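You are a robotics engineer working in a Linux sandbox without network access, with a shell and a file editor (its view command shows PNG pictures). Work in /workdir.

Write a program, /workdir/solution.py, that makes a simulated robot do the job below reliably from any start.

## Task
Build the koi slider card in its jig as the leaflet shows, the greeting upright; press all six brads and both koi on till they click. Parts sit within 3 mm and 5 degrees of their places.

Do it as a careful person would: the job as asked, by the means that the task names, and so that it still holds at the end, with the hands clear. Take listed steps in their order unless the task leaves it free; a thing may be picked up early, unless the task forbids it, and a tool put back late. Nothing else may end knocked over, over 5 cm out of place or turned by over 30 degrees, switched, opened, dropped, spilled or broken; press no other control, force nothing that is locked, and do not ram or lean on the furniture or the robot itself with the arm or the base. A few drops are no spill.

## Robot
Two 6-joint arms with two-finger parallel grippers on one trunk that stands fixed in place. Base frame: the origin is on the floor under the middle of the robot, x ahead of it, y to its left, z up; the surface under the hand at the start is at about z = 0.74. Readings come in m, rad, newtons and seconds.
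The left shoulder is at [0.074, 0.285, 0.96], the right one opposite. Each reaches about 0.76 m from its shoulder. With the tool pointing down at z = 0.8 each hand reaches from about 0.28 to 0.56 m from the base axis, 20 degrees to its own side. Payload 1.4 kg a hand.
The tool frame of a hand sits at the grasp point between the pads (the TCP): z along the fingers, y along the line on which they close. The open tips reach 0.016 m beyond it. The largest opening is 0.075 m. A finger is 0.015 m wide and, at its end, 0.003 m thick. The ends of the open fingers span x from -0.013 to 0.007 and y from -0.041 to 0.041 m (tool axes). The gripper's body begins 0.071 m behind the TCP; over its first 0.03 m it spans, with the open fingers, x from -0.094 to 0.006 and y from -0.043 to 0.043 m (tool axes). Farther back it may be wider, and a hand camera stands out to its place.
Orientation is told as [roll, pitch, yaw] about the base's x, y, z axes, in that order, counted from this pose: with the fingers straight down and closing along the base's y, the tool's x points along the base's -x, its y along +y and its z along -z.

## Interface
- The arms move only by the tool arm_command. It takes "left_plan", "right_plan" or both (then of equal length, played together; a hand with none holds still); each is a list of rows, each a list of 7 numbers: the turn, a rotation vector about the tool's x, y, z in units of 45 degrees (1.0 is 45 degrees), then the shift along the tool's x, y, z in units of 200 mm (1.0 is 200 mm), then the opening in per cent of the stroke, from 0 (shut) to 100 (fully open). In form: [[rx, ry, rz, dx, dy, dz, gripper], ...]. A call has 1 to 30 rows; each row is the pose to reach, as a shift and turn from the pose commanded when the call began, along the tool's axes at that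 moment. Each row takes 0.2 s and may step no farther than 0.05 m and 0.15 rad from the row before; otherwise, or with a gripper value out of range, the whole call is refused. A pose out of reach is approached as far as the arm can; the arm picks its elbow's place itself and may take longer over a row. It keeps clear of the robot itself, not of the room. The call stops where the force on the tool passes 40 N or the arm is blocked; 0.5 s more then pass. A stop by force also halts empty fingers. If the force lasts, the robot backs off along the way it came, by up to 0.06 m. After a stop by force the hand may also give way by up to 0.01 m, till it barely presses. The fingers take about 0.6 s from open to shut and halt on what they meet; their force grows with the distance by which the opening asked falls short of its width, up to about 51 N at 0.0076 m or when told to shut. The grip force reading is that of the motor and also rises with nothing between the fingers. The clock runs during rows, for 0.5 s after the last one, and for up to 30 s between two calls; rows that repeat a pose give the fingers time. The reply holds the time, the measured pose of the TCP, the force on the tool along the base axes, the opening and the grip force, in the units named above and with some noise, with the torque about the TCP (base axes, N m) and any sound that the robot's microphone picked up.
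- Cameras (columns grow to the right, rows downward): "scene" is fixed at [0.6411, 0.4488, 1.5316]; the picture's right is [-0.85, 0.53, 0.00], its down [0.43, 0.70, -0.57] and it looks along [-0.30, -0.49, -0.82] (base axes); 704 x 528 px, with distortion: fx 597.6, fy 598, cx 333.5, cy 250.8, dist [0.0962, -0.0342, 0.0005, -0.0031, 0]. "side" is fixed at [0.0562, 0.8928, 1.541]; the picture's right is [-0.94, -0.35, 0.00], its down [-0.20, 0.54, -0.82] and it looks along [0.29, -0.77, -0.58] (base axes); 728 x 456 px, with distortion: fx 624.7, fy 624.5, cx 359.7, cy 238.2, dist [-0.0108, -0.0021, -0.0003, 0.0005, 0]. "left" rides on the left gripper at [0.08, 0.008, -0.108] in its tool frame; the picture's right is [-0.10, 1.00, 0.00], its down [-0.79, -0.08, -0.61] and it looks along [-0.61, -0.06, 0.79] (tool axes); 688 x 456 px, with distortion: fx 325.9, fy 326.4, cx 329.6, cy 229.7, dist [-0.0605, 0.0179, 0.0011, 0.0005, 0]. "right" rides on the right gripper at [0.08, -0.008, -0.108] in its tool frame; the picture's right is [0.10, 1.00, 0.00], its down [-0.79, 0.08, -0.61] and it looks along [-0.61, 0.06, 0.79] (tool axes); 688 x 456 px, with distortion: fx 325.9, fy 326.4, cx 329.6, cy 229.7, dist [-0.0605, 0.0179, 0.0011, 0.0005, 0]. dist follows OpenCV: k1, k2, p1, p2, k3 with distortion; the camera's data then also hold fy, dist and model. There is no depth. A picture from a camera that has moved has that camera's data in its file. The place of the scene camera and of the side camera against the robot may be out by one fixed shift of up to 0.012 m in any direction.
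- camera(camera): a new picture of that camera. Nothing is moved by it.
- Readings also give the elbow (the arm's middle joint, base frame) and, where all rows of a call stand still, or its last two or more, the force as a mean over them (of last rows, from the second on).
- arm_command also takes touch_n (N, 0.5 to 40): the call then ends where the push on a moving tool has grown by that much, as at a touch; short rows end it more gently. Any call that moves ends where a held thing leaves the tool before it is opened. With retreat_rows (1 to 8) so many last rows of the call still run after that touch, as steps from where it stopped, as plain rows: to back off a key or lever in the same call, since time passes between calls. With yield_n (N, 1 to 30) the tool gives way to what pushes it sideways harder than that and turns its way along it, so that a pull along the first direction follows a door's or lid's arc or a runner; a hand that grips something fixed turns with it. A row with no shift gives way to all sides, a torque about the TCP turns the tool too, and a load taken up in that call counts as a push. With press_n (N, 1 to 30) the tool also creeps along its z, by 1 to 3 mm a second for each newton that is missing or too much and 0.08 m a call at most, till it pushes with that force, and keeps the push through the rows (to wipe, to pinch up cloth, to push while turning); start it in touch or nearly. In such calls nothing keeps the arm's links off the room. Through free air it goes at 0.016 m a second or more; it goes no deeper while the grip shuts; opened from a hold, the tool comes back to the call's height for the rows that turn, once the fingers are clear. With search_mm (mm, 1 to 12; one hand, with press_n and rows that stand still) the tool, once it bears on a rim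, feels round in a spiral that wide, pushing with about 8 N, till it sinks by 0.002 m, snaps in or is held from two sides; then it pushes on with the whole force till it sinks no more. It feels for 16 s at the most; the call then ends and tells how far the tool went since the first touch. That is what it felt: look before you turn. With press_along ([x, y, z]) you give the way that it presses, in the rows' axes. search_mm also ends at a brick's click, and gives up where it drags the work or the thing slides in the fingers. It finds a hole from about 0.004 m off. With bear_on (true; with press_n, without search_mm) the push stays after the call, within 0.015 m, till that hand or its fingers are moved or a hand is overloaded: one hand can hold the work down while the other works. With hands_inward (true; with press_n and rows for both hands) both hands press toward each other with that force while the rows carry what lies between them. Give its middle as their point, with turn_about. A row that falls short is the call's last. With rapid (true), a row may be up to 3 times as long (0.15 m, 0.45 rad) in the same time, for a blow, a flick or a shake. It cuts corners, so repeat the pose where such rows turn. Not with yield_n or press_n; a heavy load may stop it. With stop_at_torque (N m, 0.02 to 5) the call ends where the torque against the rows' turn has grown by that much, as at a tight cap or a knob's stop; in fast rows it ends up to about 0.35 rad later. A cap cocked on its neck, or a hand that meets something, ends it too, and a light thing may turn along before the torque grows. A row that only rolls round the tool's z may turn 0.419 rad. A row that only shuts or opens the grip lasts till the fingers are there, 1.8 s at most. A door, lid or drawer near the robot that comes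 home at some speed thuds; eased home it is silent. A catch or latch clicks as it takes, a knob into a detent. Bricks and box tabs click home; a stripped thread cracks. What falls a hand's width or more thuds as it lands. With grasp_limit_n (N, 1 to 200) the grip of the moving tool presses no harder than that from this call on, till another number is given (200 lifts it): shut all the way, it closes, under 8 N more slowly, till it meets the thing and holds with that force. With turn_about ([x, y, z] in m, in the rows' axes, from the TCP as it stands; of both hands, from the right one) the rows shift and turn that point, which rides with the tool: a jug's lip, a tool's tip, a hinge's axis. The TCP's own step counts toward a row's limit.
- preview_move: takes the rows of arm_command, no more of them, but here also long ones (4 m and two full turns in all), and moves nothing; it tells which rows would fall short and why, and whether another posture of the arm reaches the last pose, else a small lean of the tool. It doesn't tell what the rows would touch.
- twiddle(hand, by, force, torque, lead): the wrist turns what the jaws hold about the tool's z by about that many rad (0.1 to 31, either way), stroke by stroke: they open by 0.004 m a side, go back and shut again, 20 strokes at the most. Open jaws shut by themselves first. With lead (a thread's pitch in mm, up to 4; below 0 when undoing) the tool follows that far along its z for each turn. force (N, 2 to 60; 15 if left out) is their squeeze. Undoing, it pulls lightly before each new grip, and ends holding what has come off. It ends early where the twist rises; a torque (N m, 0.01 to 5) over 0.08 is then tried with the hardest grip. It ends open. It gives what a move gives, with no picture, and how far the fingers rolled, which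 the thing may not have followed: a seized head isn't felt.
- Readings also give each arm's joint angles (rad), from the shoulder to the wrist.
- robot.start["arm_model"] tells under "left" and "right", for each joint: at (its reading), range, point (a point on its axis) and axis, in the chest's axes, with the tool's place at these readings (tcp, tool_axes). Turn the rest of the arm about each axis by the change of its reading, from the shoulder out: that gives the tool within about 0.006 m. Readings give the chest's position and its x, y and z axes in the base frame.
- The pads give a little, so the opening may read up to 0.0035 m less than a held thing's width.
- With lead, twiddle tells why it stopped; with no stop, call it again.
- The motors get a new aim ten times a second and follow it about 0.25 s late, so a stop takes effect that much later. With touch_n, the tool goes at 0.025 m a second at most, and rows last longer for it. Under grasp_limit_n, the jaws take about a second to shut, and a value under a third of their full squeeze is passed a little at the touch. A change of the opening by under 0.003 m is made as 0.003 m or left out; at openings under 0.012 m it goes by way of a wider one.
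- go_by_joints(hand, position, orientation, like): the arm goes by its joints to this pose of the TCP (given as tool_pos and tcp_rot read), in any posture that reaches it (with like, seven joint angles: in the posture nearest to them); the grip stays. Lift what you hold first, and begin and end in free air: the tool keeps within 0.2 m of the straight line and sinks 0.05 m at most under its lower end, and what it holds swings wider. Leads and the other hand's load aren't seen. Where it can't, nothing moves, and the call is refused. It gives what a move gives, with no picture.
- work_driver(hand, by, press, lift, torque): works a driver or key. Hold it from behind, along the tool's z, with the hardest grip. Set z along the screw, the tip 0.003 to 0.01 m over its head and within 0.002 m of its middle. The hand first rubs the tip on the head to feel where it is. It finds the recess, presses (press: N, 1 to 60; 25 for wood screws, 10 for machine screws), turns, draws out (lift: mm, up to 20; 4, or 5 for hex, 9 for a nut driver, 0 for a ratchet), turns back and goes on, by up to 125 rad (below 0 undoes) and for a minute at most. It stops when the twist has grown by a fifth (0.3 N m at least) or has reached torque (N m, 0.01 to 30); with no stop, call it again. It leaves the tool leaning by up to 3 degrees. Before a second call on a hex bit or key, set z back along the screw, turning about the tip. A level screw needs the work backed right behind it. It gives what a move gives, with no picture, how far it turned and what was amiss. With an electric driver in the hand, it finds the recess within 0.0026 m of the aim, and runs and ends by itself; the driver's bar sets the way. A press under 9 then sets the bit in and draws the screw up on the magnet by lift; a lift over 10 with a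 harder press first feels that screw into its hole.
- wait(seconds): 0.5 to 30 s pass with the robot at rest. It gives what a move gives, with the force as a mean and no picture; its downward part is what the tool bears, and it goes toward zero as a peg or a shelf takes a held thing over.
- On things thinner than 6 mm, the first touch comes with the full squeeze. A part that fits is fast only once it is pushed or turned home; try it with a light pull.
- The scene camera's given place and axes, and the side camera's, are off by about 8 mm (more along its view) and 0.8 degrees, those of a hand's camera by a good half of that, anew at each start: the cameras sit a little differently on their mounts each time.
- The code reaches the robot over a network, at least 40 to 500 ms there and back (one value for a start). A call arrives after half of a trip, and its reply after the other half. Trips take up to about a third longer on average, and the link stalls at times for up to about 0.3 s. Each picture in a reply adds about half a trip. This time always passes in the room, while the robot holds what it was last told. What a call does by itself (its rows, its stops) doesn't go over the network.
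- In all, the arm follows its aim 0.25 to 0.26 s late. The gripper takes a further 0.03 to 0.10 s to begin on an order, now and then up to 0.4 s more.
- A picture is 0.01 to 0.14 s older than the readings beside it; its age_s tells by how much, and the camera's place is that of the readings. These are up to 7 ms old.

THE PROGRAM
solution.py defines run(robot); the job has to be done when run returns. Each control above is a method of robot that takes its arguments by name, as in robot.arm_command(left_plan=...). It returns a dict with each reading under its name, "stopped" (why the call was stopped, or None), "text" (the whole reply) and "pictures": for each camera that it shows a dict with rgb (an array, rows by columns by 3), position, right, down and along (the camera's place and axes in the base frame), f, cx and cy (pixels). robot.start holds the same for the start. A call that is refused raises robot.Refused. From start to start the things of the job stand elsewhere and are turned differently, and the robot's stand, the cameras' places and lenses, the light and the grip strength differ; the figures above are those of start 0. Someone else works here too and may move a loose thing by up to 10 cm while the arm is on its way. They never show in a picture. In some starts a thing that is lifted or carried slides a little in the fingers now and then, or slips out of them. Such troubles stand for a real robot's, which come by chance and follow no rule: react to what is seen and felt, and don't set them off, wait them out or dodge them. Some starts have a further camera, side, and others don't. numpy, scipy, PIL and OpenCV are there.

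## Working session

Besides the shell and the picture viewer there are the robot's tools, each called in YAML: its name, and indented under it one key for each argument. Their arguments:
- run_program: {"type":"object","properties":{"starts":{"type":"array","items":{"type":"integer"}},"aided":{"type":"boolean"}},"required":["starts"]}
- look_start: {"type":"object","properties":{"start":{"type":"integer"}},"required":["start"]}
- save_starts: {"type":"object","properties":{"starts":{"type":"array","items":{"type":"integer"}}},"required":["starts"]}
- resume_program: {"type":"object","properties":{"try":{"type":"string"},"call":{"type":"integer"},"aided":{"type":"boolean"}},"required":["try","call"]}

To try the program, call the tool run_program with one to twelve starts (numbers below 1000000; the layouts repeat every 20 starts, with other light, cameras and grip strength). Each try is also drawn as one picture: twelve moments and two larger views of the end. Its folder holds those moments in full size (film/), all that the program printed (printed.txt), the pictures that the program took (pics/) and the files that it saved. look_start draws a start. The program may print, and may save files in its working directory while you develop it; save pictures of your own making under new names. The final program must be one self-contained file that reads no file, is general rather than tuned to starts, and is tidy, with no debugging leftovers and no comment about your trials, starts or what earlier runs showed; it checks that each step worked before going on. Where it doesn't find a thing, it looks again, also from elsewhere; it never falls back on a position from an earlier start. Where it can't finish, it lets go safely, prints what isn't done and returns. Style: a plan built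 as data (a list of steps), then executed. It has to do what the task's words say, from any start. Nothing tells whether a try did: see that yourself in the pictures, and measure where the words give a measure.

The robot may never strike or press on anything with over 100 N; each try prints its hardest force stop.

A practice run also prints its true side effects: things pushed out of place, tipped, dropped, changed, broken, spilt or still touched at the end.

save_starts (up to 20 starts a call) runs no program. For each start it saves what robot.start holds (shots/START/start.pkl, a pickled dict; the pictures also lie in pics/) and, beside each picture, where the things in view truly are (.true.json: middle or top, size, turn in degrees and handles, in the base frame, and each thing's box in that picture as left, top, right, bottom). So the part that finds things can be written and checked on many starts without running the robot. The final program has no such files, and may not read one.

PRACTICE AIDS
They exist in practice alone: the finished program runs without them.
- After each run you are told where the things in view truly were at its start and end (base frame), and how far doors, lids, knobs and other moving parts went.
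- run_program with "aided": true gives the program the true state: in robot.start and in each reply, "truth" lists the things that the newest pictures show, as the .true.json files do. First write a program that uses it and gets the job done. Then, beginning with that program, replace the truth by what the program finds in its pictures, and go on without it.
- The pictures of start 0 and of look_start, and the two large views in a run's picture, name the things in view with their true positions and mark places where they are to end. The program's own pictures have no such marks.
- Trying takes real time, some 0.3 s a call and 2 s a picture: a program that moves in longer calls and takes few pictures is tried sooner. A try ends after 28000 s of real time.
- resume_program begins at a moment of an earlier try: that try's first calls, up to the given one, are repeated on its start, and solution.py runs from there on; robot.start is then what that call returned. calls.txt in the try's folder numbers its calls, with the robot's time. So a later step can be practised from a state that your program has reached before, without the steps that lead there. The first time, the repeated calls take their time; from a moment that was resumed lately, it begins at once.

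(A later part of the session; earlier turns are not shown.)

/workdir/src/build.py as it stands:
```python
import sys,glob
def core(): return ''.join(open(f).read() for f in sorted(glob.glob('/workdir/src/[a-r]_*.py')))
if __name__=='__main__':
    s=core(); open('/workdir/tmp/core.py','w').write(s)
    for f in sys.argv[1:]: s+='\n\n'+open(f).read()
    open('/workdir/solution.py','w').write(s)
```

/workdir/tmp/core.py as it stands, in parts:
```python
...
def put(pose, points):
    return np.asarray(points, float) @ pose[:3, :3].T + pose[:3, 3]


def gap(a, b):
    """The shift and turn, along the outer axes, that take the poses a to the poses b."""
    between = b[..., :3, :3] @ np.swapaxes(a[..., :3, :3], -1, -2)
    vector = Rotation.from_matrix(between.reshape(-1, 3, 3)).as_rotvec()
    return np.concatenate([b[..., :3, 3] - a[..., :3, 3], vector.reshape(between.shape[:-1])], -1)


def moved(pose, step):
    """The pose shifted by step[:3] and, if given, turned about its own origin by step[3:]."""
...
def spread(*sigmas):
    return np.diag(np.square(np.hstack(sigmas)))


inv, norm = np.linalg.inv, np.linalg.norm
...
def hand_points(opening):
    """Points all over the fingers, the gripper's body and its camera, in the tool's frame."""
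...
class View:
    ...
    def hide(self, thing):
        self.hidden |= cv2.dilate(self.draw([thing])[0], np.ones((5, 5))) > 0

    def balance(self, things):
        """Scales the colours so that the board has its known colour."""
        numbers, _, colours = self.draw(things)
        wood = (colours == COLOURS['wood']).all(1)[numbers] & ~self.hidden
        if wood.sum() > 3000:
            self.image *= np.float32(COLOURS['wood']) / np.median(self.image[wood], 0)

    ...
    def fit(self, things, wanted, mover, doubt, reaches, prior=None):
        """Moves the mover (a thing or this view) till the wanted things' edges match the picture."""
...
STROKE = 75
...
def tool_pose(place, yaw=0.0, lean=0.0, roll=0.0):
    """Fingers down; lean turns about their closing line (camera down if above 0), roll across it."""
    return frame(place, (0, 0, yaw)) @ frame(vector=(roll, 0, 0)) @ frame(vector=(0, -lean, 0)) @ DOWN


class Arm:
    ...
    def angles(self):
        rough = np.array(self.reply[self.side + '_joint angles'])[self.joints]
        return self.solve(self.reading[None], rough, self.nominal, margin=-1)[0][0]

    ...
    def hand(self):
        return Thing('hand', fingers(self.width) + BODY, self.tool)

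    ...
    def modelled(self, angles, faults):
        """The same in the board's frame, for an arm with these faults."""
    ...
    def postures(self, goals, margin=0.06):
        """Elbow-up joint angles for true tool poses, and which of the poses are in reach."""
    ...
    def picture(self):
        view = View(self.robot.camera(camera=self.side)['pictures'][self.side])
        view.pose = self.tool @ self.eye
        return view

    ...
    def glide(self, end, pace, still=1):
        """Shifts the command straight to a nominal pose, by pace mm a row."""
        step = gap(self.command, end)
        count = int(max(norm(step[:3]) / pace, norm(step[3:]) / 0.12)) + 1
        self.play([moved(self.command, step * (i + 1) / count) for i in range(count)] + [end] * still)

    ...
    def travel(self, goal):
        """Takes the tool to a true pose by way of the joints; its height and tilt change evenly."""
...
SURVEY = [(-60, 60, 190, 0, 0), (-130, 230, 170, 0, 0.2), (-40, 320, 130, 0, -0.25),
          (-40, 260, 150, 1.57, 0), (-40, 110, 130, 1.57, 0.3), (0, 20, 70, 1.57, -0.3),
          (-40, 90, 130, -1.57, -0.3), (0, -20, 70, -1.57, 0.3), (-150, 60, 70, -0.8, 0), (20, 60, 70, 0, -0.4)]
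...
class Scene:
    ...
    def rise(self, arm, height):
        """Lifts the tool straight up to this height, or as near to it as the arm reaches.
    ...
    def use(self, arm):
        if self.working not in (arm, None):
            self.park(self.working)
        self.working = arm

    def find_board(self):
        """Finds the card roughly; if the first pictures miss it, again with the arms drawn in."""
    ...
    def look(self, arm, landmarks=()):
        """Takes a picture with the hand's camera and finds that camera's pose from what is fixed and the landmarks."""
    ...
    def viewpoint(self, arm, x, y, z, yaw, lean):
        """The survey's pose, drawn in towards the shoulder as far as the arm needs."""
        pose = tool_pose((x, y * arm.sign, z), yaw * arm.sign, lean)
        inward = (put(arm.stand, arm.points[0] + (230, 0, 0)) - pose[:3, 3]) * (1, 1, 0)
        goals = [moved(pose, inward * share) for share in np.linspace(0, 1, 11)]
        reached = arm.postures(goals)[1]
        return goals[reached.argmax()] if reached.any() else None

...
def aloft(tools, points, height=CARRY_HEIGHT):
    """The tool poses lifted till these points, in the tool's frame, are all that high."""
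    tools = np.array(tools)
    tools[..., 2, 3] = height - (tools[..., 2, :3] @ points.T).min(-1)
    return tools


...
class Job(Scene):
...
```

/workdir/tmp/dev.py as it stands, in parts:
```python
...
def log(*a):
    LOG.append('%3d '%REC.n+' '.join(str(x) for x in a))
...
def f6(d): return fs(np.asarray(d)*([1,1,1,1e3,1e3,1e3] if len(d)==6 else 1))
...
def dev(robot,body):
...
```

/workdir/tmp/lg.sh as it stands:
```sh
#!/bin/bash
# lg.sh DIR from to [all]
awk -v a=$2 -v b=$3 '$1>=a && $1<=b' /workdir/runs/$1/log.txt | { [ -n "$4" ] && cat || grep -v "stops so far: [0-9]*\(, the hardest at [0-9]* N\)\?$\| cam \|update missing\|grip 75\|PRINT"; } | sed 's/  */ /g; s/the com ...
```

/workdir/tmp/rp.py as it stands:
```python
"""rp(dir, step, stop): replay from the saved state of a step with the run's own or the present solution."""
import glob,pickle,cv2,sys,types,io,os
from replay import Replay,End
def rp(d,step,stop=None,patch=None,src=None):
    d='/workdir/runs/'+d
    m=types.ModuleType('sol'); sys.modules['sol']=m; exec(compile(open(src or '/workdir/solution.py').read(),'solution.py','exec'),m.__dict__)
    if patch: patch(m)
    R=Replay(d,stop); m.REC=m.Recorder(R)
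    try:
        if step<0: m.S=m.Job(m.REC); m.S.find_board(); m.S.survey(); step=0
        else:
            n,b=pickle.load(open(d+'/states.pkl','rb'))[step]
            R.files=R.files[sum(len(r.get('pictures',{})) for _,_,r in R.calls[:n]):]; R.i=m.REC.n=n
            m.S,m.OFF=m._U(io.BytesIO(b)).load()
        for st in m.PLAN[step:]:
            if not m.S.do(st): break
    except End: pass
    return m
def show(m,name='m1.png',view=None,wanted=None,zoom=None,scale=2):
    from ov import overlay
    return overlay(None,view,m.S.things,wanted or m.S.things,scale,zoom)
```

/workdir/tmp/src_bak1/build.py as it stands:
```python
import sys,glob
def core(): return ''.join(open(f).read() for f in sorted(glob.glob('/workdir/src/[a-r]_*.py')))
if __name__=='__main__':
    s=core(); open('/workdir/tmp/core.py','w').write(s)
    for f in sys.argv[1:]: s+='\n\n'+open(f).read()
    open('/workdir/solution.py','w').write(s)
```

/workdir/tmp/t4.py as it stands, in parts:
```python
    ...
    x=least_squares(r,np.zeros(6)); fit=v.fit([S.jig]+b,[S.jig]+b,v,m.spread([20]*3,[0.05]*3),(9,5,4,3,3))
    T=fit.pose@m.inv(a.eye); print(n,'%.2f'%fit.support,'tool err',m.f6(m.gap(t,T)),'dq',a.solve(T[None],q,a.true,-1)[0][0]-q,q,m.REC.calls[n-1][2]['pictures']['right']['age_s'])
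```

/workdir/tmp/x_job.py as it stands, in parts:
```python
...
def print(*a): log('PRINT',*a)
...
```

```bash
cd /workdir/tmp; sed -i "s/,m.REC.calls\[n-1\]\[2\]\['pictures'\]\['right'\]\['age_s'\])/)/" t4.py; OMP_NUM_THREADS=1 timeout 570 python3 t4.py
```

```text
716 0.83 tool err [6.8 6.4 8.9 19 -39.3 -2.8] dq [ 0.005  0.002 -0.044 -0.002  0.005  0.008] [0.551 0.756 0.924 1.373 1.561 0.505]
777 0.73 tool err [-9.5 -3 -3.2 1.4 -2.8 0.7] dq [ 0.003 -0.091  0.196 -0.108  0.001  0.002] [ 0.484  1.288  0.58   0.482  1.534 -0.073]
804 0.65 tool err [-13.7 -8 -14.7 -13.9 28.2 -5.2] dq [-0.001 -0.07   0.186 -0.083  0.002  0.004] [ 0.48   1.287  0.583  0.486  1.534 -0.071]
812 0.70 tool err [-14.1 -6.5 -11.2 -14.6 28.6 1] dq [ 0.002 -0.076  0.187 -0.078 -0.001  0.001] [ 0.514  1.214  0.552  0.841  1.316 -0.517]
```

```bash
cd /workdir/src; cat > ../tmp/x_exp2.py <<'E'
def body(robot):
    job=Job(robot); job.find_board()
    arm=job.arms[1]; job.use(arm); arm.opening=STROKE
    for station in SURVEY[:7]:
        goal=job.viewpoint(arm,*station)
        if goal is not None: arm.travel(goal); job.look(arm)
    def tell(tag):
        log(tag,'q',arm.reply['right_joint angles'],arm.reply['right_force'],arm.reply['time'])
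    for x in (90,105,113.6):
        job.rise(arm,110); arm.travel(tool_pose((-60,-100,110)))
        goal=aloft(tool_pose((x,-93.3,9),np.radians(30),np.radians(40)),hand_points(STROKE),55)
        try:
            arm.travel(goal); tell('there %d'%x)
            for k in range(3):
                job.look(arm); arm.reply=robot.wait(seconds=1); tell('waited')
        except Trouble as t: print(t)
    arm.travel(tool_pose((-60,-100,150))); tell('back')
    for k in range(3):
        job.look(arm); arm.reply=robot.wait(seconds=1); tell('waited')
def run(robot): dev(robot,body)
E
python3 build.py ../tmp/dev.py ../tmp/x_job.py ../tmp/x_exp2.py
```

```text
(no output)
```

run_program:
  starts: [110]
  aided: true

```text
start 110: the program ran to its end; ended at 35 s after 16 calls; force stops 0; side effects: none; picture: runs/032_start110/film.png
truly, at the start (base frame, m): black spacer strip middle [0.609, -0.15, 0.761], turned -90.0 degrees; black spacer strip middle [0.561, -0.15, 0.761], turned -90.0 degrees; black spacer strip middle [0.513, -0.15, 0.761], turned -90.0 degrees; mint green inked band middle [0.522, 0.34, 0.76], turned -90.0 degrees; teal inked band middle [0.447, 0.34, 0.76], turned -90.0 degrees; blue inked band middle [0.597, 0.34, 0.76], turned -90.0 degrees; greeting banner middle [0.377, 0.34, 0.76], turned -90.0 degrees; lily pad middle [0.377, -0.095, 0.76], turned -90.0 degrees; white slider middle [0.471, 0.217, 0.755], turned 87.0 degrees; lily pad middle [0.377, -0.195, 0.76], turned -90.0 degrees; white slider middle [0.424, 0.2, 0.755], turned 141.0 degrees; orange koi middle [0.447, -0.092, 0.761], turned -90.0 degrees; orange koi middle [0.447, -0.192, 0.761], turned -90.0 degrees; gold brad middle [0.312, 0.013, 0.745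], turned 26.0 degrees; gold brad middle [0.441, 0.015, 0.754], turned 126.0 degrees; gold brad middle [0.328, 0.3, 0.754], turned 139.0 degrees
truly, at the end (base frame, m): black spacer strip middle [0.609, -0.15, 0.761], turned -90.0 degrees; black spacer strip middle [0.561, -0.15, 0.761], turned -90.0 degrees; black spacer strip middle [0.513, -0.15, 0.761], turned -90.0 degrees; mint green inked band middle [0.522, 0.34, 0.76], turned -90.0 degrees; teal inked band middle [0.447, 0.34, 0.76], turned -90.0 degrees; blue inked band middle [0.597, 0.34, 0.76], turned -90.0 degrees; greeting banner middle [0.377, 0.34, 0.76], turned -90.0 degrees; lily pad middle [0.377, -0.095, 0.76], turned -90.0 degrees; white slider middle [0.471, 0.217, 0.755], turned 87.0 degrees; lily pad middle [0.377, -0.195, 0.76], turned -90.0 degrees; white slider middle [0.424, 0.2, 0.755], turned 141.0 degrees; orange koi middle [0.447, -0.092, 0.761], turned -90.0 degrees; orange koi middle [0.447, -0.192, 0.761], turned -90.0 degrees; gold brad middle [0.312, 0.013, 0.745], turned 26.0 degrees; gold brad middle [0.441, 0.015, 0.754], turned 126.0 degrees; gold brad middle [0.328, 0.3, 0.754], turned 139.0 degrees
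```

```bash
cd /workdir/tmp; cat ../runs/032_start110/log.txt | cut -c1-170
```

```text
  4 cam right seen 671 sup 0.71 model err [18.4 0.5 0 -53.4 59.8 -41.7] local err [18.4 0.5 0]
  6 cam right seen 735 sup 0.64 model err [-0.5 0 -3.2 4.9 17.5 1.1] local err [-0.5 0 -3.2]
  8 cam right seen 555 sup 0.74 model err [1.2 5 0.1 9.4 8.2 -0.3] local err [1.2 5 0.1]
 10 cam right seen 116 sup 1.00 model err [1.7 0.4 0.4 9.6 3 -0.3] local err [1.7 0.4 0.4]
 12 cam right seen 94 sup 0.89 model err [1.3 0.8 -1 3 0.9 -0.8] local err [1.3 0.8 -1]
 14 cam right seen 250 sup 0.64 model err [1 1.1 -1.5 -2.7 -0.7 -0.6] local err [1 1.1 -1.5]
 16 cam right seen 171 sup 0.93 model err [-0.2 -0.4 0 2.3 3 -2.3] local err [-0.2 -0.4 0]
 16 Traceback (most recent call last):
  File "solution.py", line 1662, in dev
    try: body(REC)
         ~~~~^^^^^
  File "solution.py", line 1756, in body
    job.rise(arm,110); arm.travel(tool_pose((-60,-100,110)))
                       ~~~~~~~~~~^^^^^^^^^^^^^^^^^^^^^^^^^^^
  File "solution.py", line 759, in travel
    raise Trouble(f"out of the {self.side} arm's reach")
<run_path>.Trouble: out of the right arm's reach

 16 PRINT EXC ution.py", line 1756, in body
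    job.rise(arm,110); arm.travel(tool_pose((-60,-100,110)))
                       ~~~~~~~~~~^^^^^^^^^^^^^^^^^^^^^^^^^^^
  File "solution.py", line 759, in travel
    raise Trouble(f"out of the {self.side} arm's reach")
<run_path>.Trouble: out of the right arm's reach

 16 cpu 4 real 20
```

```bash
cd /workdir/src; sed -i 's/arm.travel(tool_pose((-60,-100,110)))/arm.travel(job.viewpoint(arm,-120,150,100,0,0))/; s/arm.travel(tool_pose((-60,-100,150)))/arm.travel(job.viewpoint(arm,-120,150,150,0,0))/' ../tmp/x_exp2.py; python3 build.py ../tmp/dev.py ../tmp/x_job.py ../tmp/x_exp2.py
```

```text
(no output)
```

run_program:
  starts: [110]

```text
start 110: the program ran to its end; ended at 75 s after 42 calls; force stops 0; side effects: none; picture: runs/033_start110/film.png
truly, at the start (base frame, m): black spacer strip middle [0.609, -0.15, 0.761], turned -90.0 degrees; black spacer strip middle [0.561, -0.15, 0.761], turned -90.0 degrees; black spacer strip middle [0.513, -0.15, 0.761], turned -90.0 degrees; mint green inked band middle [0.522, 0.34, 0.76], turned -90.0 degrees; teal inked band middle [0.447, 0.34, 0.76], turned -90.0 degrees; blue inked band middle [0.597, 0.34, 0.76], turned -90.0 degrees; greeting banner middle [0.377, 0.34, 0.76], turned -90.0 degrees; lily pad middle [0.377, -0.095, 0.76], turned -90.0 degrees; white slider middle [0.471, 0.217, 0.755], turned 87.0 degrees; lily pad middle [0.377, -0.195, 0.76], turned -90.0 degrees; white slider middle [0.424, 0.2, 0.755], turned 141.0 degrees; orange koi middle [0.447, -0.092, 0.761], turned -90.0 degrees; orange koi middle [0.447, -0.192, 0.761], turned -90.0 degrees; gold brad middle [0.312, 0.013, 0.745], turned 26.0 degrees; gold brad middle [0.441, 0.015, 0.754], turned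 126.0 degrees; gold brad middle [0.328, 0.3, 0.754], turned 139.0 degrees
truly, at the end (base frame, m): black spacer strip middle [0.609, -0.15, 0.761], turned -90.0 degrees; black spacer strip middle [0.561, -0.15, 0.761], turned -90.0 degrees; black spacer strip middle [0.513, -0.15, 0.761], turned -90.0 degrees; mint green inked band middle [0.522, 0.34, 0.76], turned -90.0 degrees; teal inked band middle [0.447, 0.34, 0.76], turned -90.0 degrees; blue inked band middle [0.597, 0.34, 0.76], turned -90.0 degrees; greeting banner middle [0.377, 0.34, 0.76], turned -90.0 degrees; lily pad middle [0.377, -0.095, 0.76], turned -90.0 degrees; white slider middle [0.471, 0.217, 0.755], turned 87.0 degrees; lily pad middle [0.377, -0.195, 0.76], turned -90.0 degrees; white slider middle [0.424, 0.2, 0.755], turned 141.0 degrees; orange koi middle [0.447, -0.092, 0.761], turned -90.0 degrees; orange koi middle [0.447, -0.192, 0.761], turned -90.0 degrees; gold brad middle [0.312, 0.013, 0.745], turned 26.0 degrees; gold brad middle [0.441, 0.015, 0.754], turned 126.0 degrees; gold brad middle [0.328, 0.3, 0.754], turned 139.0 degrees
```

```bash
cd /workdir/tmp; tail -n +8 ../runs/033_start110/log.txt | cut -c1-170
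```

```text
 18 there 90 q [0.504, 1.101, 0.0, 0.857, 0.377, 1.543, -0.056] [-2.3, -0.8, 0.3] 42.0
 19 cam right seen 446 sup 0.76 model err [-1.1 2.4 3.2 10 -2.4 3.5] local err [-1.1 2.4 3.2]
 20 waited q [0.504, 1.101, 0.0, 0.857, 0.377, 1.543, -0.056] [-2.6, -1.4, -0.1] 44.1
 21 cam right seen 448 sup 0.79 model err [-0.4 0.3 0.5 1.5 -2.4 1.5] local err [0 0 0.2]
 22 waited q [0.504, 1.101, 0.0, 0.857, 0.377, 1.543, -0.056] [-2.3, -0.3, -0.7] 46.2
 23 cam right seen 440 sup 0.79 model err [-0.4 0.2 0.3 0.7 -2.6 2.6] local err [-0.2 0 0.1]
 24 waited q [0.503, 1.101, 0.0, 0.857, 0.377, 1.543, -0.056] [-2.5, -1.8, 0.2] 48.2
 27 there 105 q [0.49, 1.213, 0.0, 0.658, 0.48, 1.546, -0.068] [-6.2, -2.4, -0.5] 55.7
 28 cam right seen 418 sup 0.78 model err [-4.2 -1.3 -0.4 -2.8 -2.2 4.2] local err [-4.2 -1.3 -0.4]
 29 waited q [0.489, 1.215, 0.0, 0.656, 0.483, 1.546, -0.068] [-4.5, -2.2, -0.5] 57.8
 30 cam right seen 419 sup 0.80 model err [-2.7 -0.9 0 -1.1 -2.6 3] local err [0 -0.2 0.4]
 31 waited q [0.489, 1.215, 0.0, 0.656, 0.483, 1.546, -0.068] [-4.0, -2.3, -1.0] 59.9
 32 cam right seen 413 sup 0.86 model err [-2.4 -0.8 0 -0.3 -3.5 2.6] local err [-0.1 -0.2 0.2]
 33 waited q [0.489, 1.215, 0.0, 0.654, 0.483, 1.546, -0.068] [-4.1, -2.4, -2.2] 61.9
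 35 PRINT out of the right arm's reach
 36 back q [0.569, 0.775, 0.0, 1.075, 1.208, 1.559, 0.52] [-0.2, 0.0, -0.4] 68.9
 37 cam right seen 637 sup 0.74 model err [-0.1 0 -0.2 -0.5 1.1 0.4] local err [-0.1 0 -0.2]
 38 waited q [0.569, 0.775, 0.0, 1.075, 1.208, 1.559, 0.52] [0.0, -0.1, -0.8] 71.0
 39 cam right seen 636 sup 0.75 model err [0.1 0.1 -0.1 -0.4 1 0.7] local err [0.1 0 0]
 40 waited q [0.569, 0.775, 0.0, 1.075, 1.208, 1.559, 0.52] [0.1, 0.1, 0.0] 73.0
 41 cam right seen 620 sup 0.75 model err [0.1 0 -0.2 -0.5 1.5 0.9] local err [0 0 -0.1]
 42 waited q [0.569, 0.773, 0.0, 1.075, 1.208, 1.559, 0.52] [-0.4, -0.2, -0.1] 75.0
 42 cpu 6 real 39
```

```bash
cd /workdir/src; cat > ../tmp/x_exp2.py <<'E'
def body(robot):
  job=Job(robot); job.find_board()
  for arm in job.arms[::-1]:
    job.use(arm); arm.opening=STROKE
    for station in SURVEY[:7]:
        goal=job.viewpoint(arm,*station)
        if goal is not None: arm.travel(goal); job.look(arm)
    for lean in (40,10):
      job.rise(arm,110); arm.travel(job.viewpoint(arm,-120,150,100,0,0))
      sh=put(arm.stand,arm.points[0])[:2]; way=np.array((60,40*arm.sign))-sh; yaw=np.arctan2(way[1],way[0]); way/=norm(way)
      goals=np.array([aloft(tool_pose((*(sh+way*r),0),yaw,np.radians(lean)),hand_points(STROKE),85) for r in range(380,720,2)])
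      q,ok=arm.postures(goals); k=np.flatnonzero(ok&(q[:,2]>0.9))[-1]
      try:
        arm.travel(goals[k]); job.look(arm); local=arm.local; q0=arm.angles; r0=arm.reading
        dirn=inv(arm.stand)[:3,:3]@(*way,0); out=0
        def tell():
            v=arm.picture(); v.hide(arm.hand()); v.balance(job.things); base=arm.modelled(arm.angles[None],arm.faults)[0][0]
            f=v.fit(job.things,[job.jig],v,spread([6]*3,[0.02]*3),(20,12,7,4,3,3)); T=f.pose@inv(arm.eye)
            if f.support>0.5: arm.local=T@inv(base)
            log(arm.side,lean,'out',out,'q',arm.angles[1:4],'sup %.2f'%f.support,'err',f6(gap(base,T)),'F',arm.reply[arm.side+'_force'],'lag',f6(gap(arm.command,arm.reading)[:3]))
        tell()
        while arm.angles[2]>0.5 and out<60:
            d=4 if arm.angles[2]>0.7 else 2.5; out+=d; arm.glide(moved(arm.command,dirn*d),5,still=3); tell()
        for _ in range(4):
            out-=6; arm.glide(moved(arm.command,-dirn*6),7,still=3); tell()
      except Trouble as t: print(t)
def run(robot): dev(robot,body)
E
python3 build.py ../tmp/dev.py ../tmp/x_job.py ../tmp/x_exp2.py
```

```text
(no output)
```

run_program:
  starts: [110,103]
  aided: true

```text
start 110: the program ran to its end; ended at 185 s after 146 calls; force stops 0; side effects: none; picture: runs/034_start110/film.png
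truly, at the start (base frame, m): black spacer strip middle [0.609, -0.15, 0.761], turned -90.0 degrees; black spacer strip middle [0.561, -0.15, 0.761], turned -90.0 degrees; black spacer strip middle [0.513, -0.15, 0.761], turned -90.0 degrees; mint green inked band middle [0.522, 0.34, 0.76], turned -90.0 degrees; teal inked band middle [0.447, 0.34, 0.76], turned -90.0 degrees; blue inked band middle [0.597, 0.34, 0.76], turned -90.0 degrees; greeting banner middle [0.377, 0.34, 0.76], turned -90.0 degrees; lily pad middle [0.377, -0.095, 0.76], turned -90.0 degrees; white slider middle [0.471, 0.217, 0.755], turned 87.0 degrees; lily pad middle [0.377, -0.195, 0.76], turned -90.0 degrees; white slider middle [0.424, 0.2, 0.755], turned 141.0 degrees; orange koi middle [0.447, -0.092, 0.761], turned -90.0 degrees; orange koi middle [0.447, -0.192, 0.761], turned -90.0 degrees; gold brad middle [0.312, 0.013, 0.745], turned 26.0 degrees; gold brad middle [0.441, 0.015, 0.754], turned 126.0 degrees; gold brad middle [0.328, 0.3, 0.754], turned 139.0 degrees
truly, at the end (base frame, m): black spacer strip middle [0.609, -0.15, 0.761], turned -90.0 degrees; black spacer strip middle [0.561, -0.15, 0.761], turned -90.0 degrees; black spacer strip middle [0.513, -0.15, 0.761], turned -90.0 degrees; mint green inked band middle [0.522, 0.34, 0.76], turned -90.0 degrees; teal inked band middle [0.447, 0.34, 0.76], turned -90.0 degrees; blue inked band middle [0.597, 0.34, 0.76], turned -90.0 degrees; greeting banner middle [0.377, 0.34, 0.76], turned -90.0 degrees; lily pad middle [0.377, -0.095, 0.76], turned -90.0 degrees; white slider middle [0.471, 0.217, 0.755], turned 87.0 degrees; lily pad middle [0.377, -0.195, 0.76], turned -90.0 degrees; white slider middle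 [0.424, 0.2, 0.755], turned 141.0 degrees; orange koi middle [0.447, -0.092, 0.761], turned -90.0 degrees; orange koi middle [0.447, -0.192, 0.761], turned -90.0 degrees; gold brad middle [0.312, 0.013, 0.745], turned 26.0 degrees; gold brad middle [0.441, 0.015, 0.754], turned 126.0 degrees; gold brad middle [0.328, 0.3, 0.754], turned 139.0 degrees

start 103: the program ran to its end; ended at 162 s after 146 calls; force stops 0; side effects: none; picture: runs/034_start103/film.png
truly, at the start (base frame, m): black spacer strip middle [0.659, -0.3, 0.761], turned -90.0 degrees; black spacer strip middle [0.611, -0.3, 0.761], turned -90.0 degrees; black spacer strip middle [0.563, -0.3, 0.761], turned -90.0 degrees; mint green inked band middle [0.572, 0.19, 0.76], turned -90.0 degrees; teal inked band middle [0.497, 0.19, 0.76], turned -90.0 degrees; blue inked band middle [0.647, 0.19, 0.76], turned -90.0 degrees; greeting banner middle [0.427, 0.19, 0.76], turned -90.0 degrees; lily pad middle [0.427, -0.245, 0.76], turned -90.0 degrees; white slider middle [0.47, -0.015, 0.755], turned -90.0 degrees; lily pad middle [0.427, -0.345, 0.76], turned -90.0 degrees; white slider middle [0.47, -0.095, 0.755], turned -90.0 degrees; orange koi middle [0.497, -0.242, 0.761], turned -90.0 degrees; orange koi middle [0.497, -0.342, 0.761], turned -90.0 degrees; gold brad middle [0.366, -0.16, 0.745], turned 24.0 degrees; gold brad middle [0.685, 0.055, 0.754], turned 8.0 degrees; gold brad middle [0.379, -0.012, 0.754], turned -100.0 degrees
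truly, at the end (base frame, m): black spacer strip middle [0.659, -0.3, 0.761], turned -90.0 degrees; black spacer strip middle [0.611, -0.3, 0.761], turned -90.0 degrees; black spacer strip middle [0.563, -0.3, 0.761], turned -90.0 degrees; mint green inked band middle [0.572, 0.19, 0.76], turned -90.0 degrees; teal inked band middle [0.497, 0.19, 0.76], turned -90.0 degrees; blue inked band middle [0.647, 0.19, 0.76], turned -90.0 degrees; greeting banner middle [0.427, 0.19, 0.76], turned -90.0 degrees; lily pad middle [0.427, -0.245, 0.76], turned -90.0 degrees; white slider middle [0.47, -0.015, 0.755], turned -90.0 degrees; lily pad middle [0.427, -0.345, 0.76], turned -90.0 degrees; white slider middle [0.47, -0.095, 0.755], turned -90.0 degrees; orange koi middle [0.497, -0.242, 0.761], turned -90.0 degrees; orange koi middle [0.497, -0.342, 0.761], turned -90.0 degrees; gold brad middle [0.366, -0.16, 0.745], turned 24.0 degrees; gold brad middle [0.685, 0.055, 0.754], turned 8.0 degrees; gold brad middle [0.379, -0.012, 0.754], turned -100.0 degrees
```

```bash
cd /workdir/tmp; grep -hv " cam " ../runs/034_start110/log.txt | cut -c1-150;  grep -hv " cam " ../runs/034_start103/log.txt | cut -c1-110 | awk 'NR%2'
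```

```text
 20 right 40 out 0 q [1.02 0.91 0.41] sup 0.83 err [-0.5 -0.1 0.3 4 -4.9 2.5] F [-0.3, 0.5, -0.2] lag [-0.2 1.4 2.6]
 22 right 40 out 4 q [1.04 0.87 0.43] sup 0.81 err [-1.7 0.9 0.7 4.2 -4.7 3.2] F [-1.9, -1.1, 0.3] lag [0.5 -0.3 2.6]
 24 right 40 out 8 q [1.06 0.82 0.45] sup 0.82 err [-2 0.3 0.7 3.9 -5.2 4] F [-3.1, -1.4, -0.2] lag [0.6 0.1 3.1]
 26 right 40 out 12 q [1.09 0.76 0.48] sup 0.85 err [-2.8 -0.1 0.4 4.9 -5.7 4.7] F [-2.8, -2.1, -1.0] lag [0.4 -0.3 2.6]
 28 right 40 out 16 q [1.13 0.69 0.51] sup 0.84 err [-4.2 -1 0.3 4.6 -5.8 3.3] F [-2.9, -2.1, -0.2] lag [1.3 0 2.6]
 30 right 40 out 18.5 q [1.15 0.66 0.53] sup 0.85 err [-4.9 -1.6 0.1 3.9 -5.8 3.3] F [-2.8, -1.9, -0.4] lag [0.7 0 2.5]
 32 right 40 out 21.0 q [1.18 0.59 0.57] sup 0.83 err [-6.7 -3.2 -0.6 3.7 -5.3 2.5] F [-4.7, -3.1, -2.0] lag [-0.3 -0.5 -1.6]
 34 right 40 out 23.5 q [1.2  0.54 0.58] sup 0.85 err [-9.1 -4.8 -0.2 4.5 -6.1 3.3] F [-6.6, -3.2, -0.9] lag [1.3 0.6 3.4]
 36 right 40 out 26.0 q [1.23 0.47 0.62] sup 0.83 err [-13.5 -7.6 -1.4 4.7 -7.3 2.9] F [-7.1, -3.9, 0.2] lag [1.7 0.9 10.7]
 38 right 40 out 20.0 q [1.21 0.6  0.57] sup 0.12 err [-14.1 -7.3 -6.2 0 5.5 4] F [9.8, 6.4, -1.8] lag [-2.5 -2.1 -18.1]
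 40 right 40 out 14.0 q [1.12 0.71 0.51] sup 0.81 err [-4.7 -0.8 0.2 4 -8.5 5] F [2.5, 2.4, 1.0] lag [1.9 -0.1 1.6]
 42 right 40 out 8.0 q [1.08 0.8  0.47] sup 0.82 err [-2.7 0.1 -0.3 3 -5.7 3.6] F [4.4, 2.2, 0.6] lag [-0.1 -1.2 -5.9]
 44 right 40 out 2.0 q [1.04 0.88 0.43] sup 0.83 err [-1.7 0.6 0 3.3 -6 2.7] F [2.4, 1.6, -0.1] lag [-0.3 -1.9 -4.7]
 49 right 10 out 0 q [0.95 0.91 1.01] sup 0.83 err [-0.4 -0.9 0.8 -9.2 5.2 -4] F [1.6, 0.0, 0.1] lag [0.5 -2.2 -0.4]
 51 right 10 out 4 q [0.97 0.87 1.03] sup 0.82 err [-0.7 -0.5 1.6 -11.1 4 -5] F [-2.5, -0.6, -1.0] lag [1.2 -0.9 3.7]
 53 right 10 out 8 q [1.   0.81 1.06] sup 0.81 err [-1.2 -0.6 0.3 -11 0.7 -4] F [-1.2, -2.9, -1.0] lag [1.2 -0.9 2.6]
 55 right 10 out 12 q [1.03 0.77 1.07] sup 0.80 err [-1.9 -0.7 0.1 -10.6 -1.6 -3.8] F [-2.2, -1.6, -0.6] lag [1.4 -1.1 2.1]
 57 right 10 out 16 q [1.06 0.71 1.1 ] sup 0.79 err [-2.9 -1 -0.4 -10.9 -2.4 -3.9] F [-3.5, -1.8, -0.9] lag [1 -1.6 1.8]
 59 right 10 out 20 q [1.09 0.65 1.13] sup 0.81 err [-4.5 -1.6 -0.6 -12.3 -1.7 -3.5] F [-3.9, -2.8, -0.1] lag [0.7 -2.3 0.1]
 61 right 10 out 22.5 q [1.12 0.59 1.16] sup 0.79 err [-5.8 -2.5 -1.2 -12.5 -2.5 -3.6] F [-4.3, -3.1, -1.1] lag [0.3 -2.4 0.6]
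 63 right 10 out 25.0 q [1.15 0.51 1.2 ] sup 0.78 err [-9.1 -5 -1.4 -11.2 -1.4 -3.3] F [-6.6, -4.9, -0.7] lag [2.7 -0.5 8.8]
 65 right 10 out 27.5 q [1.18 0.5  1.24] sup 0.81 err [-12.1 -7 -2.8 -9.3 0.7 -3.8] F [-18.8, -13.0, -3.9] lag [-7.4 -7.3 -6.7]
 67 right 10 out 21.5 q [1.15 0.58 1.17] sup 0.14 err [-18.8 -5 -9.5 -9.5 19.2 1.4] F [6.1, 3.4, -0.3] lag [-1.2 -3 -7.9]
 69 right 10 out 15.5 q [1.08 0.68 1.12] sup 0.83 err [-4.5 -1.5 -1.4 -8.4 -5.4 -2.7] F [3.6, 2.1, 0.6] lag [1.2 -2 -2.3]
 71 right 10 out 9.5 q [1.03 0.79 1.07] sup 0.81 err [-2.4 -0.4 -1.5 -9.3 -4.7 -2.5] F [2.5, 1.7, -0.2] lag [0.7 -1.9 -3.3]
 73 right 10 out 3.5 q [0.98 0.87 1.03] sup 0.80 err [-1.5 0.3 -1.5 -9.1 -5 -2.3] F [2.9, 1.5, 0.3] lag [-0.1 -2.4 -3.5]
 93 left 40 out 0 q [1.02 0.93 0.49] sup 0.80 err [-2.7 4 2.3 -1 -10.8 2.2] F [-0.1, -0.6, -0.5] lag [-0.2 1.4 -0.2]
 95 left 40 out 4 q [1.04 0.89 0.5 ] sup 0.78 err [-3.5 6.1 3.2 -0.3 -14.1 4.4] F [-1.7, 0.8, -0.8] lag [-0.2 1.1 2.6]
 97 left 40 out 8 q [1.07 0.84 0.53] sup 0.83 err [-4.2 8.3 3.7 2.8 -17.2 4.6] F [-2.2, 0.4, 0.4] lag [0 1.2 2.2]
 99 left 40 out 12 q [1.09 0.79 0.55] sup 0.92 err [-5.7 9.3 5.6 0.4 -20.2 4.7] F [-2.0, 0.8, -0.2] lag [-0.4 0.9 2.2]
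101 left 40 out 16 q [1.12 0.73 0.58] sup 0.97 err [-5.7 9.2 5.7 0.7 -20.2 4.2] F [-2.6, 0.7, -1.2] lag [-0.3 1.1 1.8]
103 left 40 out 20 q [1.16 0.66 0.61] sup 1.00 err [-5.7 9.2 5.7 0.9 -20.1 3.9] F [-2.4, 1.3, 0.6] lag [0.2 0.6 3.1]
105 left 40 out 22.5 q [1.18 0.61 0.64] sup 1.00 err [-5.9 9.3 5.6 0.5 -19.8 4.6] F [-1.5, 0.5, 0.0] lag [0 0.7 2.2]
107 left 40 out 25.0 q [1.22 0.54 0.67] sup 1.00 err [-6 9.3 5.6 0.8 -19.5 4.1] F [-2.2, 0.2, 0.0] lag [0.4 0.8 2.4]
109 left 40 out 27.5 q [1.26 0.45 0.72] sup 1.00 err [-6.2 9.3 5.5 0.8 -19.2 4] F [-1.2, 0.7, 0.1] lag [0.8 0.8 2.6]
111 left 40 out 21.5 q [1.19 0.62 0.64] sup 0.81 err [-6 9.9 4.6 2.7 -18.8 4.6] F [1.4, -0.7, 0.1] lag [-1.2 1.2 -6.5]
113 left 40 out 15.5 q [1.14 0.72 0.59] sup 0.93 err [-7.9 12.1 6.9 2.7 -24.2 4.3] F [2.2, -1.3, 0.0] lag [-0.2 0.9 -3.7]
115 left 40 out 9.5 q [1.1  0.8  0.55] sup 0.71 err [-7.1 10.5 5.9 2.5 -20.4 4.4] F [3.6, -1.3, 0.2] lag [0 0.9 -5.1]
117 left 40 out 3.5 q [1.05 0.89 0.51] sup 0.76 err [-5.5 8.2 4.4 1.3 -15.3 3.3] F [2.5, -1.4, -0.2] lag [-0.5 1.1 -4]
122 left 10 out 0 q [0.95 0.93 1.09] sup 0.80 err [-0.9 0.4 -0.9 0.4 -5.1 2] F [-1.8, 1.0, 1.0] lag [0 0.5 1.8]
124 left 10 out 4 q [0.98 0.89 1.11] sup 0.82 err [-1.3 0.3 -1.1 -0.6 -8.4 1.2] F [-0.7, 0.2, -0.2] lag [0.1 0.4 1.3]
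126 left 10 out 8 q [1.   0.83 1.14] sup 0.82 err [-1.4 0.2 -1 -1.1 -10.1 1.8] F [-1.2, 0.5, -0.4] lag [0.1 0.4 2.1]
128 left 10 out 12 q [1.04 0.77 1.17] sup 0.84 err [-1.5 0.3 -1.1 -1.1 -11.4 1.5] F [-0.2, 0.6, 0.0] lag [0.5 -0.3 2.6]
130 left 10 out 16 q [1.06 0.73 1.18] sup 0.83 err [-1.8 0.2 -0.9 -1.1 -11.7 0.6] F [-1.3, 0.6, -0.8] lag [-0.7 -0.3 1.2]
132 left 10 out 20 q [1.1  0.66 1.22] sup 0.84 err [-1.8 0 -1.2 -1 -11.5 1.4] F [0.2, 0.2, 0.2] lag [-1 -0.1 0.1]
134 left 10 out 22.5 q [1.12 0.61 1.25] sup 0.85 err [-2.3 -0.3 -1.1 -0.2 -11.9 1.7] F [-1.9, 0.4, -0.5] lag [-0.3 0 2.1]
136 left 10 out 25.0 q [1.15 0.55 1.27] sup 0.86 err [-2.2 -0.4 -1.1 0 -11.4 1.8] F [-1.3, -0.2, -0.5] lag [-0.4 0.1 2]
138 left 10 out 27.5 q [1.19 0.47 1.31] sup 0.85 err [-2.7 -0.4 -1 0.7 -11.4 1.3] F [-1.5, 0.4, -0.7] lag [0.1 -0.1 1.9]
140 left 10 out 21.5 q [1.13 0.62 1.24] sup 0.84 err [-2.3 -0.6 -1.5 0.2 -10.8 0.5] F [0.0, -0.7, -0.5] lag [-2.2 1 -7.6]
142 left 10 out 15.5 q [1.08 0.69 1.2 ] sup 0.84 err [-2.2 0.3 -1.2 -0.7 -12.5 1.1] F [1.7, -0.3, 0.4] lag [0.7 -0.7 -1.3]
144 left 10 out 9.5 q [1.03 0.8  1.16] sup 0.83 err [-1.8 -0.1 -1.2 -1.1 -11.1 0.6] F [-2.8, 0.2, -0.1] lag [-0.8 0.3 -3.3]
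146 left 10 out 3.5 q [0.99 0.87 1.12] sup 0.81 err [-1.6 -0.5 -1.3 -1.3 -9.8 -0.1] F [1.5, -1.1, 0.9] lag [-0.2 0.6 -2.1]
146 cpu 13 real 125
 20 right 40 out 0 q [1.03 0.92 0.5 ] sup 0.81 err [-1.3 -0.7 0.4 0.5 -11.5 -3.5] F [0.7, -0.1, -0.3] lag [0.3
 24 right 40 out 8 q [1.07 0.83 0.53] sup 0.79 err [-1.6 -0.6 0.2 -0.6 -14.5 -6.1] F [-1.2, -0.1, 0.4] lag [0.
 28 right 40 out 16 q [1.13 0.71 0.59] sup 0.83 err [-1.9 -0.5 0.4 -0.9 -15 -4] F [-2.6, -0.3, 0.2] lag [0.7 -
 32 right 40 out 22.5 q [1.19 0.59 0.65] sup 0.83 err [-2.3 -0.2 0.2 0.2 -20.5 -5.7] F [-2.1, -1.6, -0.5] lag 
 36 right 40 out 27.5 q [1.26 0.45 0.72] sup 0.86 err [-3 0.1 0 0.1 -21.6 -5.1] F [-2.5, -1.0, -0.4] lag [1 -0
 40 right 40 out 15.5 q [1.15 0.7  0.61] sup 0.78 err [-2 -0.4 -0.2 0.6 -15.5 -4.2] F [2.7, 1.4, 0.2] lag [-0.
 44 right 40 out 3.5 q [1.05 0.88 0.52] sup 0.84 err [-1.1 -0.5 -0.5 0.4 -11.9 -5.8] F [2.5, 1.3, -0.9] lag [-
 51 right 10 out 4 q [0.98 0.88 1.11] sup 0.80 err [-0.3 -0.4 -1.2 -0.7 -5.4 -3] F [-2.2, -1.4, 0.0] lag [0.2 
 55 right 10 out 12 q [1.04 0.77 1.16] sup 0.82 err [-0.6 0.1 -1.1 -1.8 -5.8 -2.3] F [-1.5, -1.1, 0.0] lag [0.
 59 right 10 out 20 q [1.1  0.65 1.22] sup 0.81 err [-1 0.2 -0.7 -2.8 -7.8 -3] F [-2.1, -1.4, 0.2] lag [0.3 -0
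 63 right 10 out 25.0 q [1.15 0.55 1.26] sup 0.82 err [-1.4 0.2 -1 -3.8 -6.9 -3.2] F [-2.0, -0.6, 0.0] lag [0.
 67 right 10 out 21.5 q [1.14 0.59 1.25] sup 0.84 err [-1.5 -0.1 -1.6 -2.5 -6.3 -1.8] F [2.0, 0.6, -0.5] lag [
 71 right 10 out 9.5 q [1.03 0.8  1.15] sup 0.82 err [-0.7 -0.2 -1.6 0 -6.2 -2.7] F [1.8, 0.6, 0.0] lag [-0.9 
 93 left 40 out 0 q [1.03 0.91 0.48] sup 0.86 err [-0.5 -0.6 -0.5 1.2 -12.4 -1.6] F [0.1, 0.9, 0.8] lag [-0.2 
 97 left 40 out 8 q [1.08 0.82 0.52] sup 0.86 err [-0.9 0 -0.3 -0.8 -14.5 -0.7] F [-1.7, 0.8, -0.3] lag [0.1 -
101 left 40 out 16 q [1.14 0.7  0.58] sup 0.86 err [-0.7 0.7 -0.7 -2.1 -16.3 -1.7] F [-1.5, 0.8, 0.9] lag [-0.
105 left 40 out 22.5 q [1.2  0.57 0.64] sup 0.87 err [-0.8 1 -0.5 -1.3 -17.5 1.2] F [-2.3, 1.8, 1.1] lag [0.3 
109 left 40 out 27.5 q [1.28 0.42 0.71] sup 0.83 err [-1.4 1.5 -0.4 -0.8 -17.3 1.7] F [-0.8, 1.1, 1.1] lag [0.
113 left 40 out 15.5 q [1.15 0.69 0.59] sup 0.87 err [-1 0.2 -0.9 -0.3 -15.8 -1.6] F [2.6, -1.6, 0.1] lag [-0.
117 left 40 out 3.5 q [1.06 0.86 0.5 ] sup 0.84 err [-0.5 -0.4 -1 1.1 -13.3 -1.3] F [2.1, -2.0, -0.5] lag [-1.
124 left 10 out 4 q [0.98 0.86 1.1 ] sup 0.80 err [0.4 0.9 0.1 2.3 0.8 1.3] F [-1.7, 1.0, 0.2] lag [1.5 0.6 3.
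128 left 10 out 12 q [1.04 0.76 1.15] sup 0.81 err [0.3 0.9 -0.2 2.3 0.9 0.9] F [-2.8, 2.0, -1.0] lag [0.7 0.5
132 left 10 out 20 q [1.11 0.63 1.21] sup 0.80 err [0.1 1.3 -0.2 2.7 1.7 1.1] F [-2.2, 1.9, 0.5] lag [0.6 0.3 
136 left 10 out 25.0 q [1.16 0.52 1.27] sup 0.82 err [-0.1 1.1 -0.3 3.4 2.4 2.8] F [-2.3, 0.9, -0.9] lag [0.6 
140 left 10 out 21.5 q [1.14 0.59 1.24] sup 0.79 err [-0.4 0.8 -0.7 2.8 3 -0.1] F [1.8, -1.6, -0.1] lag [-1.4 
144 left 10 out 9.5 q [1.04 0.79 1.14] sup 0.81 err [-0.3 0.6 -0.5 3.1 1.9 0.3] F [1.9, -1.1, 1.0] lag [-1.5 0
146 cpu 13 real 122
```

```bash
cd /workdir/tmp; grep -E "known brad" ../runs/031_start112/log.txt | cut -c1-120; ./lg.sh 031_start112 572 700 | cut -c1-200; grep -E "known brad" ../runs/031_start102/log.txt | cut -c1-120; ./lg.sh 031_start102 640 700 | cut -c1-200
```

```text
 44    known brad [-218 -3.6 -9 0 0 0] 0 
 44    known brad [-210.7 29.1 -2 90 0 -90] 0 
 44    known brad [-192.1 -59.9 0 0 0 0] 0 TRUE-est [0.1 -0.1 -0.2] y-146 t0
 44    known brad [-205.1 -107.9 0 0 0 0] 0 TRUE-est [0.1 -0.1 -0.2] y31 t0
 44    known brad [-221 -214.5 -9 0 0 0] 0 TRUE-est [0 0.5 -0.2] y38 t0
 44    known brad [-132.5 -349.5 0 0 0 0] 0 
576 lower left 1.3 calls 15 miss [-0.5 -0.9 -1.3 -3.5 5.6 2.3] lag 12.1 Fz 4.0
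577 grip 0 width 12.5 force 52.2
578 press 10 F [-2.4, -2.3, 8.0] tool [-4.1 69.7 27.2 0.2 -30.5 44.7] w 12.5
579 >> heard: snap
579 press 14 F [-1.4, -1.3, 13.1] tool [-5.4 68.2 24.7 0.2 -30.1 44.7] w 12.5
580 press 0 F [1.3, 2.2, 0.7] tool [-2.9 69.4 29.3 0.3 -30.7 44.8] w 12.5
581 grip 26.5 width 26.4 force 0.1
583 ##### step 14 brad on the middle right pin
583 === brad right at [-221 -214.5 -9 0 0 0] RELAY cost 2.82 grip [-218.1 -214.5 12.4 0 10 0] seat [-35 -140 0 0 0 -30] release [-32.4 -141.5 21.4 0 1
585 fit brad seen 59 sup 0.97 [-220.6 -215.3 -9 0 0 0] mv [0.4 -0.7 0 0 0 0] T [-0.4 1.3 -0.3] y38 t0
589 lower left 0.3 calls 4 miss [-0.4 -0.6 -0.3 -2.3 2.6 2.8] lag 2.5 Fz 1.5
590 fit brad seen 59 sup 0.92 [-220.6 -215.2 -8.9 0 0 0] mv [0 0.1 0 0 0 0] T [-0.4 1.2 -0.3] y38 t0
595 lower left 2.3 calls 5 miss [-0.8 -0.2 -2.3 0.3 -2.1 5.6] lag 7.3 Fz 4.7
596 grip 27.6 width 27.6 force 0.1
598 === brad right at [-220.6 -215.2 -8.9 0 0 0] RELAY cost 3.18 grip [-217.7 -215.2 12.5 0 10 0] seat [-35 -140 0 0 0 -30] release [-32.4 -141.5 21.4
600 fit brad seen 59 sup 0.97 [-220.7 -215.2 -9 0 0 0] mv [-0.1 -0.1 0 0 0 0] T [-0.3 1.2 -0.3] y38 t0
604 lower left -0.6 calls 4 miss [0.4 0.5 0.6 2.7 0.4 3.3] lag 1.4 Fz 0.2
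605 fit brad seen 59 sup 0.97 [-220.7 -215.3 -8.9 0 0 0] mv [0.1 -0.1 0 0 0 0] T [-0.3 1.3 -0.3] y38 t0
612 lower left 1.3 calls 7 miss [-0.3 -0.4 -1.3 0.7 -4.3 -0.1] lag 7.0 Fz 5.0
613 grip 0 width 13.0 force 30.4
614 fit brad seen 25 sup 1.00 [-220.9 -216.4 -8 0 0 0] mv [-0.2 -1.1 -0.1 0 0 0] T [-0.1 0.4 -0.2] y38 t0
618 fit brad seen 21 sup 0.81 [-34.4 -138.8 43.3 0.1 0 -29.6] mv [-0.3 0.2 -0.4 0 0 0] T [0.4 -0.2 -1.5] y8 t0
625 lower left -1.1 calls 7 miss [0.4 -0.2 1.1 1.4 -2.2 -4.5] lag 3.8 Fz 0.5
626 fit brad seen 21 sup 0.71 [-35.2 -140 12.8 -0.1 0 -29.8] mv [-0.1 0.1 -0.1 0 0 0] T [0.1 0 -1] y8 t0
632 lower left 0.3 calls 6 miss [-0.1 -0.4 -0.3 0 1.3 0.1] lag 4.9 Fz 1.7
633 grip 27.0 width 26.9 force 0.1
635 === brad right at [-35 -140 0 0 0 -30] final cost 0.13 grip [-34.3 -139.6 18.2 0 0 30] seat [0 -74 10 0 0 75] release [-0.6 -73.4 28.2 0 0 135] 0.
641 === brad right at [-34.6 -140.3 0 0 0 0] final cost 0.13 grip [-33.9 -139.8 18.2 0 0 30] seat [0 -74 10 0 0 105] release [-0.6 -73.4 28.2 0 0 135]
643 fit brad seen 63 sup 0.97 [-34.4 -140.8 0 0 0 0] mv [0.2 -0.6 0 0 0 0] T [-0.6 0.8 -0.2] y8 t0
647 lower left -1.3 calls 4 miss [-0.7 -0.2 1.3 -2.3 1.5 1.9] lag 3.9 Fz 0.5
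648 fit brad seen 62 sup 0.79 [-34.7 -140.8 -0.1 0 0 0] mv [-0.3 0 -0.1 0 0 0] T [-0.3 0.8 -0.1] y8 t0
653 lower left 0.3 calls 5 miss [-0.1 -0.4 -0.3 3.8 5.2 -2.5] lag 4.7 Fz 0.0
654 grip 0 width 12.7 force 26.8
655 fit brad seen 21 sup 0.62 [-34.6 -141.5 0.5 0 0 0] mv [0.1 -0.6 -0.4 0 0 0] T [0.6 0.5 0.3] y8 t1
659 fit brad seen 21 sup 0.86 [-0.2 -76.7 43 0.1 0.2 104.8] mv [-0.2 0 0.2 0 0 0] T [0.2 -0.3 -0.2] y112 t1
663 lower left -0.1 calls 4 miss [-0.2 -0.6 0.1 1.2 -1.7 -0.8] lag 3.0 Fz -0.6
664 fit brad seen 17 sup 0.88 [-0.1 -73.2 29.1 0.1 -0.1 105.1] mv [-0.1 -0.1 0.1 0 0 0] T [0.1 0.2 -0.4] y113 t1
677 lower left 1.5 calls 13 miss [-0.6 0.5 -1.5 -5.6 12.4 0.3] lag 12.4 Fz 5.4
678 grip 0 width 12.5 force 51.9
679 press 10 F [-0.2, -0.9, 8.9] tool [-1.7 -72.8 27.4 -0.5 -0.2 135.1] w 12.5
680 press 14 F [1.0, 1.2, 12.9] tool [-2.7 -72.6 26.3 -0.5 -0.3 135.2] w 12.5
681 >> heard: snap
681 press 17 F [-1.9, -1.9, 15.0] tool [-4 -72.8 24.7 -0.4 -0.4 135.3] w 12.5
682 press 0 F [-1.3, 0.2, 1.0] tool [-1.4 -73.2 28.4 -1.1 0.2 135.4] w 12.5
683 grip 26.5 width 26.4 force 0.2
685 ##### step 15 brad on the near left pin
685 === no move brad
688 === no move brad
688 === no move brad
690 === no move brad
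691 cpu 537 real 1731
 44    known brad [-166.3 -46 0 0 0 0] 0 TRUE-est [0.3 0 -0.2] y60 t0
 44    known brad [-218.4 24.7 -9 0 0 0] 0 TRUE-est [0.4 0.3 -0.2] y-104 t0
 44    known brad [-140.4 -337.3 0 0 0 0] 0 
 44    known brad [-205.3 -241.3 0 0 0 0] 0 TRUE-est [0.3 0.3 -0.2] y-109 t0
 44    known brad [-161.5 -249.5 0 0 0 0] 0 
 44    known brad [-173.6 -338.7 0 0 0 0] 0 
640 grip 0 width 12.6 force 25.3
641 fit brad seen 26 sup 0.88 [-204.9 -242.1 1.1 0 0 0] mv [-0.4 -0.4 0.1 0 0 0] T [-1.1 0.1 -0.3] y-107 t0
645 fit brad seen 26 sup 0.65 [-43.2 73 42.3 -0.2 -0.2 134.7] mv [0.3 -0.2 -0.1 0 0 0] T [0.1 0.1 -0.6] y28 t0
648 lower left 0.4 calls 3 miss [0 -0.3 -0.4 0 1.3 -4] lag 1.7 Fz 0.6
649 fit brad seen 26 sup 0.65 [-44.1 74.5 29.4 -0.1 0 135.2] mv [0.1 -0.2 -0.1 0 0 0] T [-0.9 0.5 -0.7] y28 t1
662 lower left 1.4 calls 13 miss [-1.4 0 -1.4 6.1 10.5 -1.6] lag 12.4 Fz 3.8
663 grip 0 width 12.4 force 57.9
664 press 10 F [-0.5, 0.9, 10.1] tool [-49.4 80 29.4 -0.1 31 135.3] w 12.4
665 >> heard: snap
665 press 14 F [-0.4, -3.0, 14.7] tool [-52 81.4 27.7 -0.1 30.8 135.6] w 12.4
666 press 0 F [0.5, -0.3, 2.5] tool [-50 80.3 31.3 -0.3 31.8 135.7] w 12.4
667 grip 26.4 width 26.5 force 0.1
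669 ##### step 16 brad on the near right pin
669 === no move brad
672 === no move brad
672 === no move brad
674 === no move brad
675 cpu 296 real 1443
```

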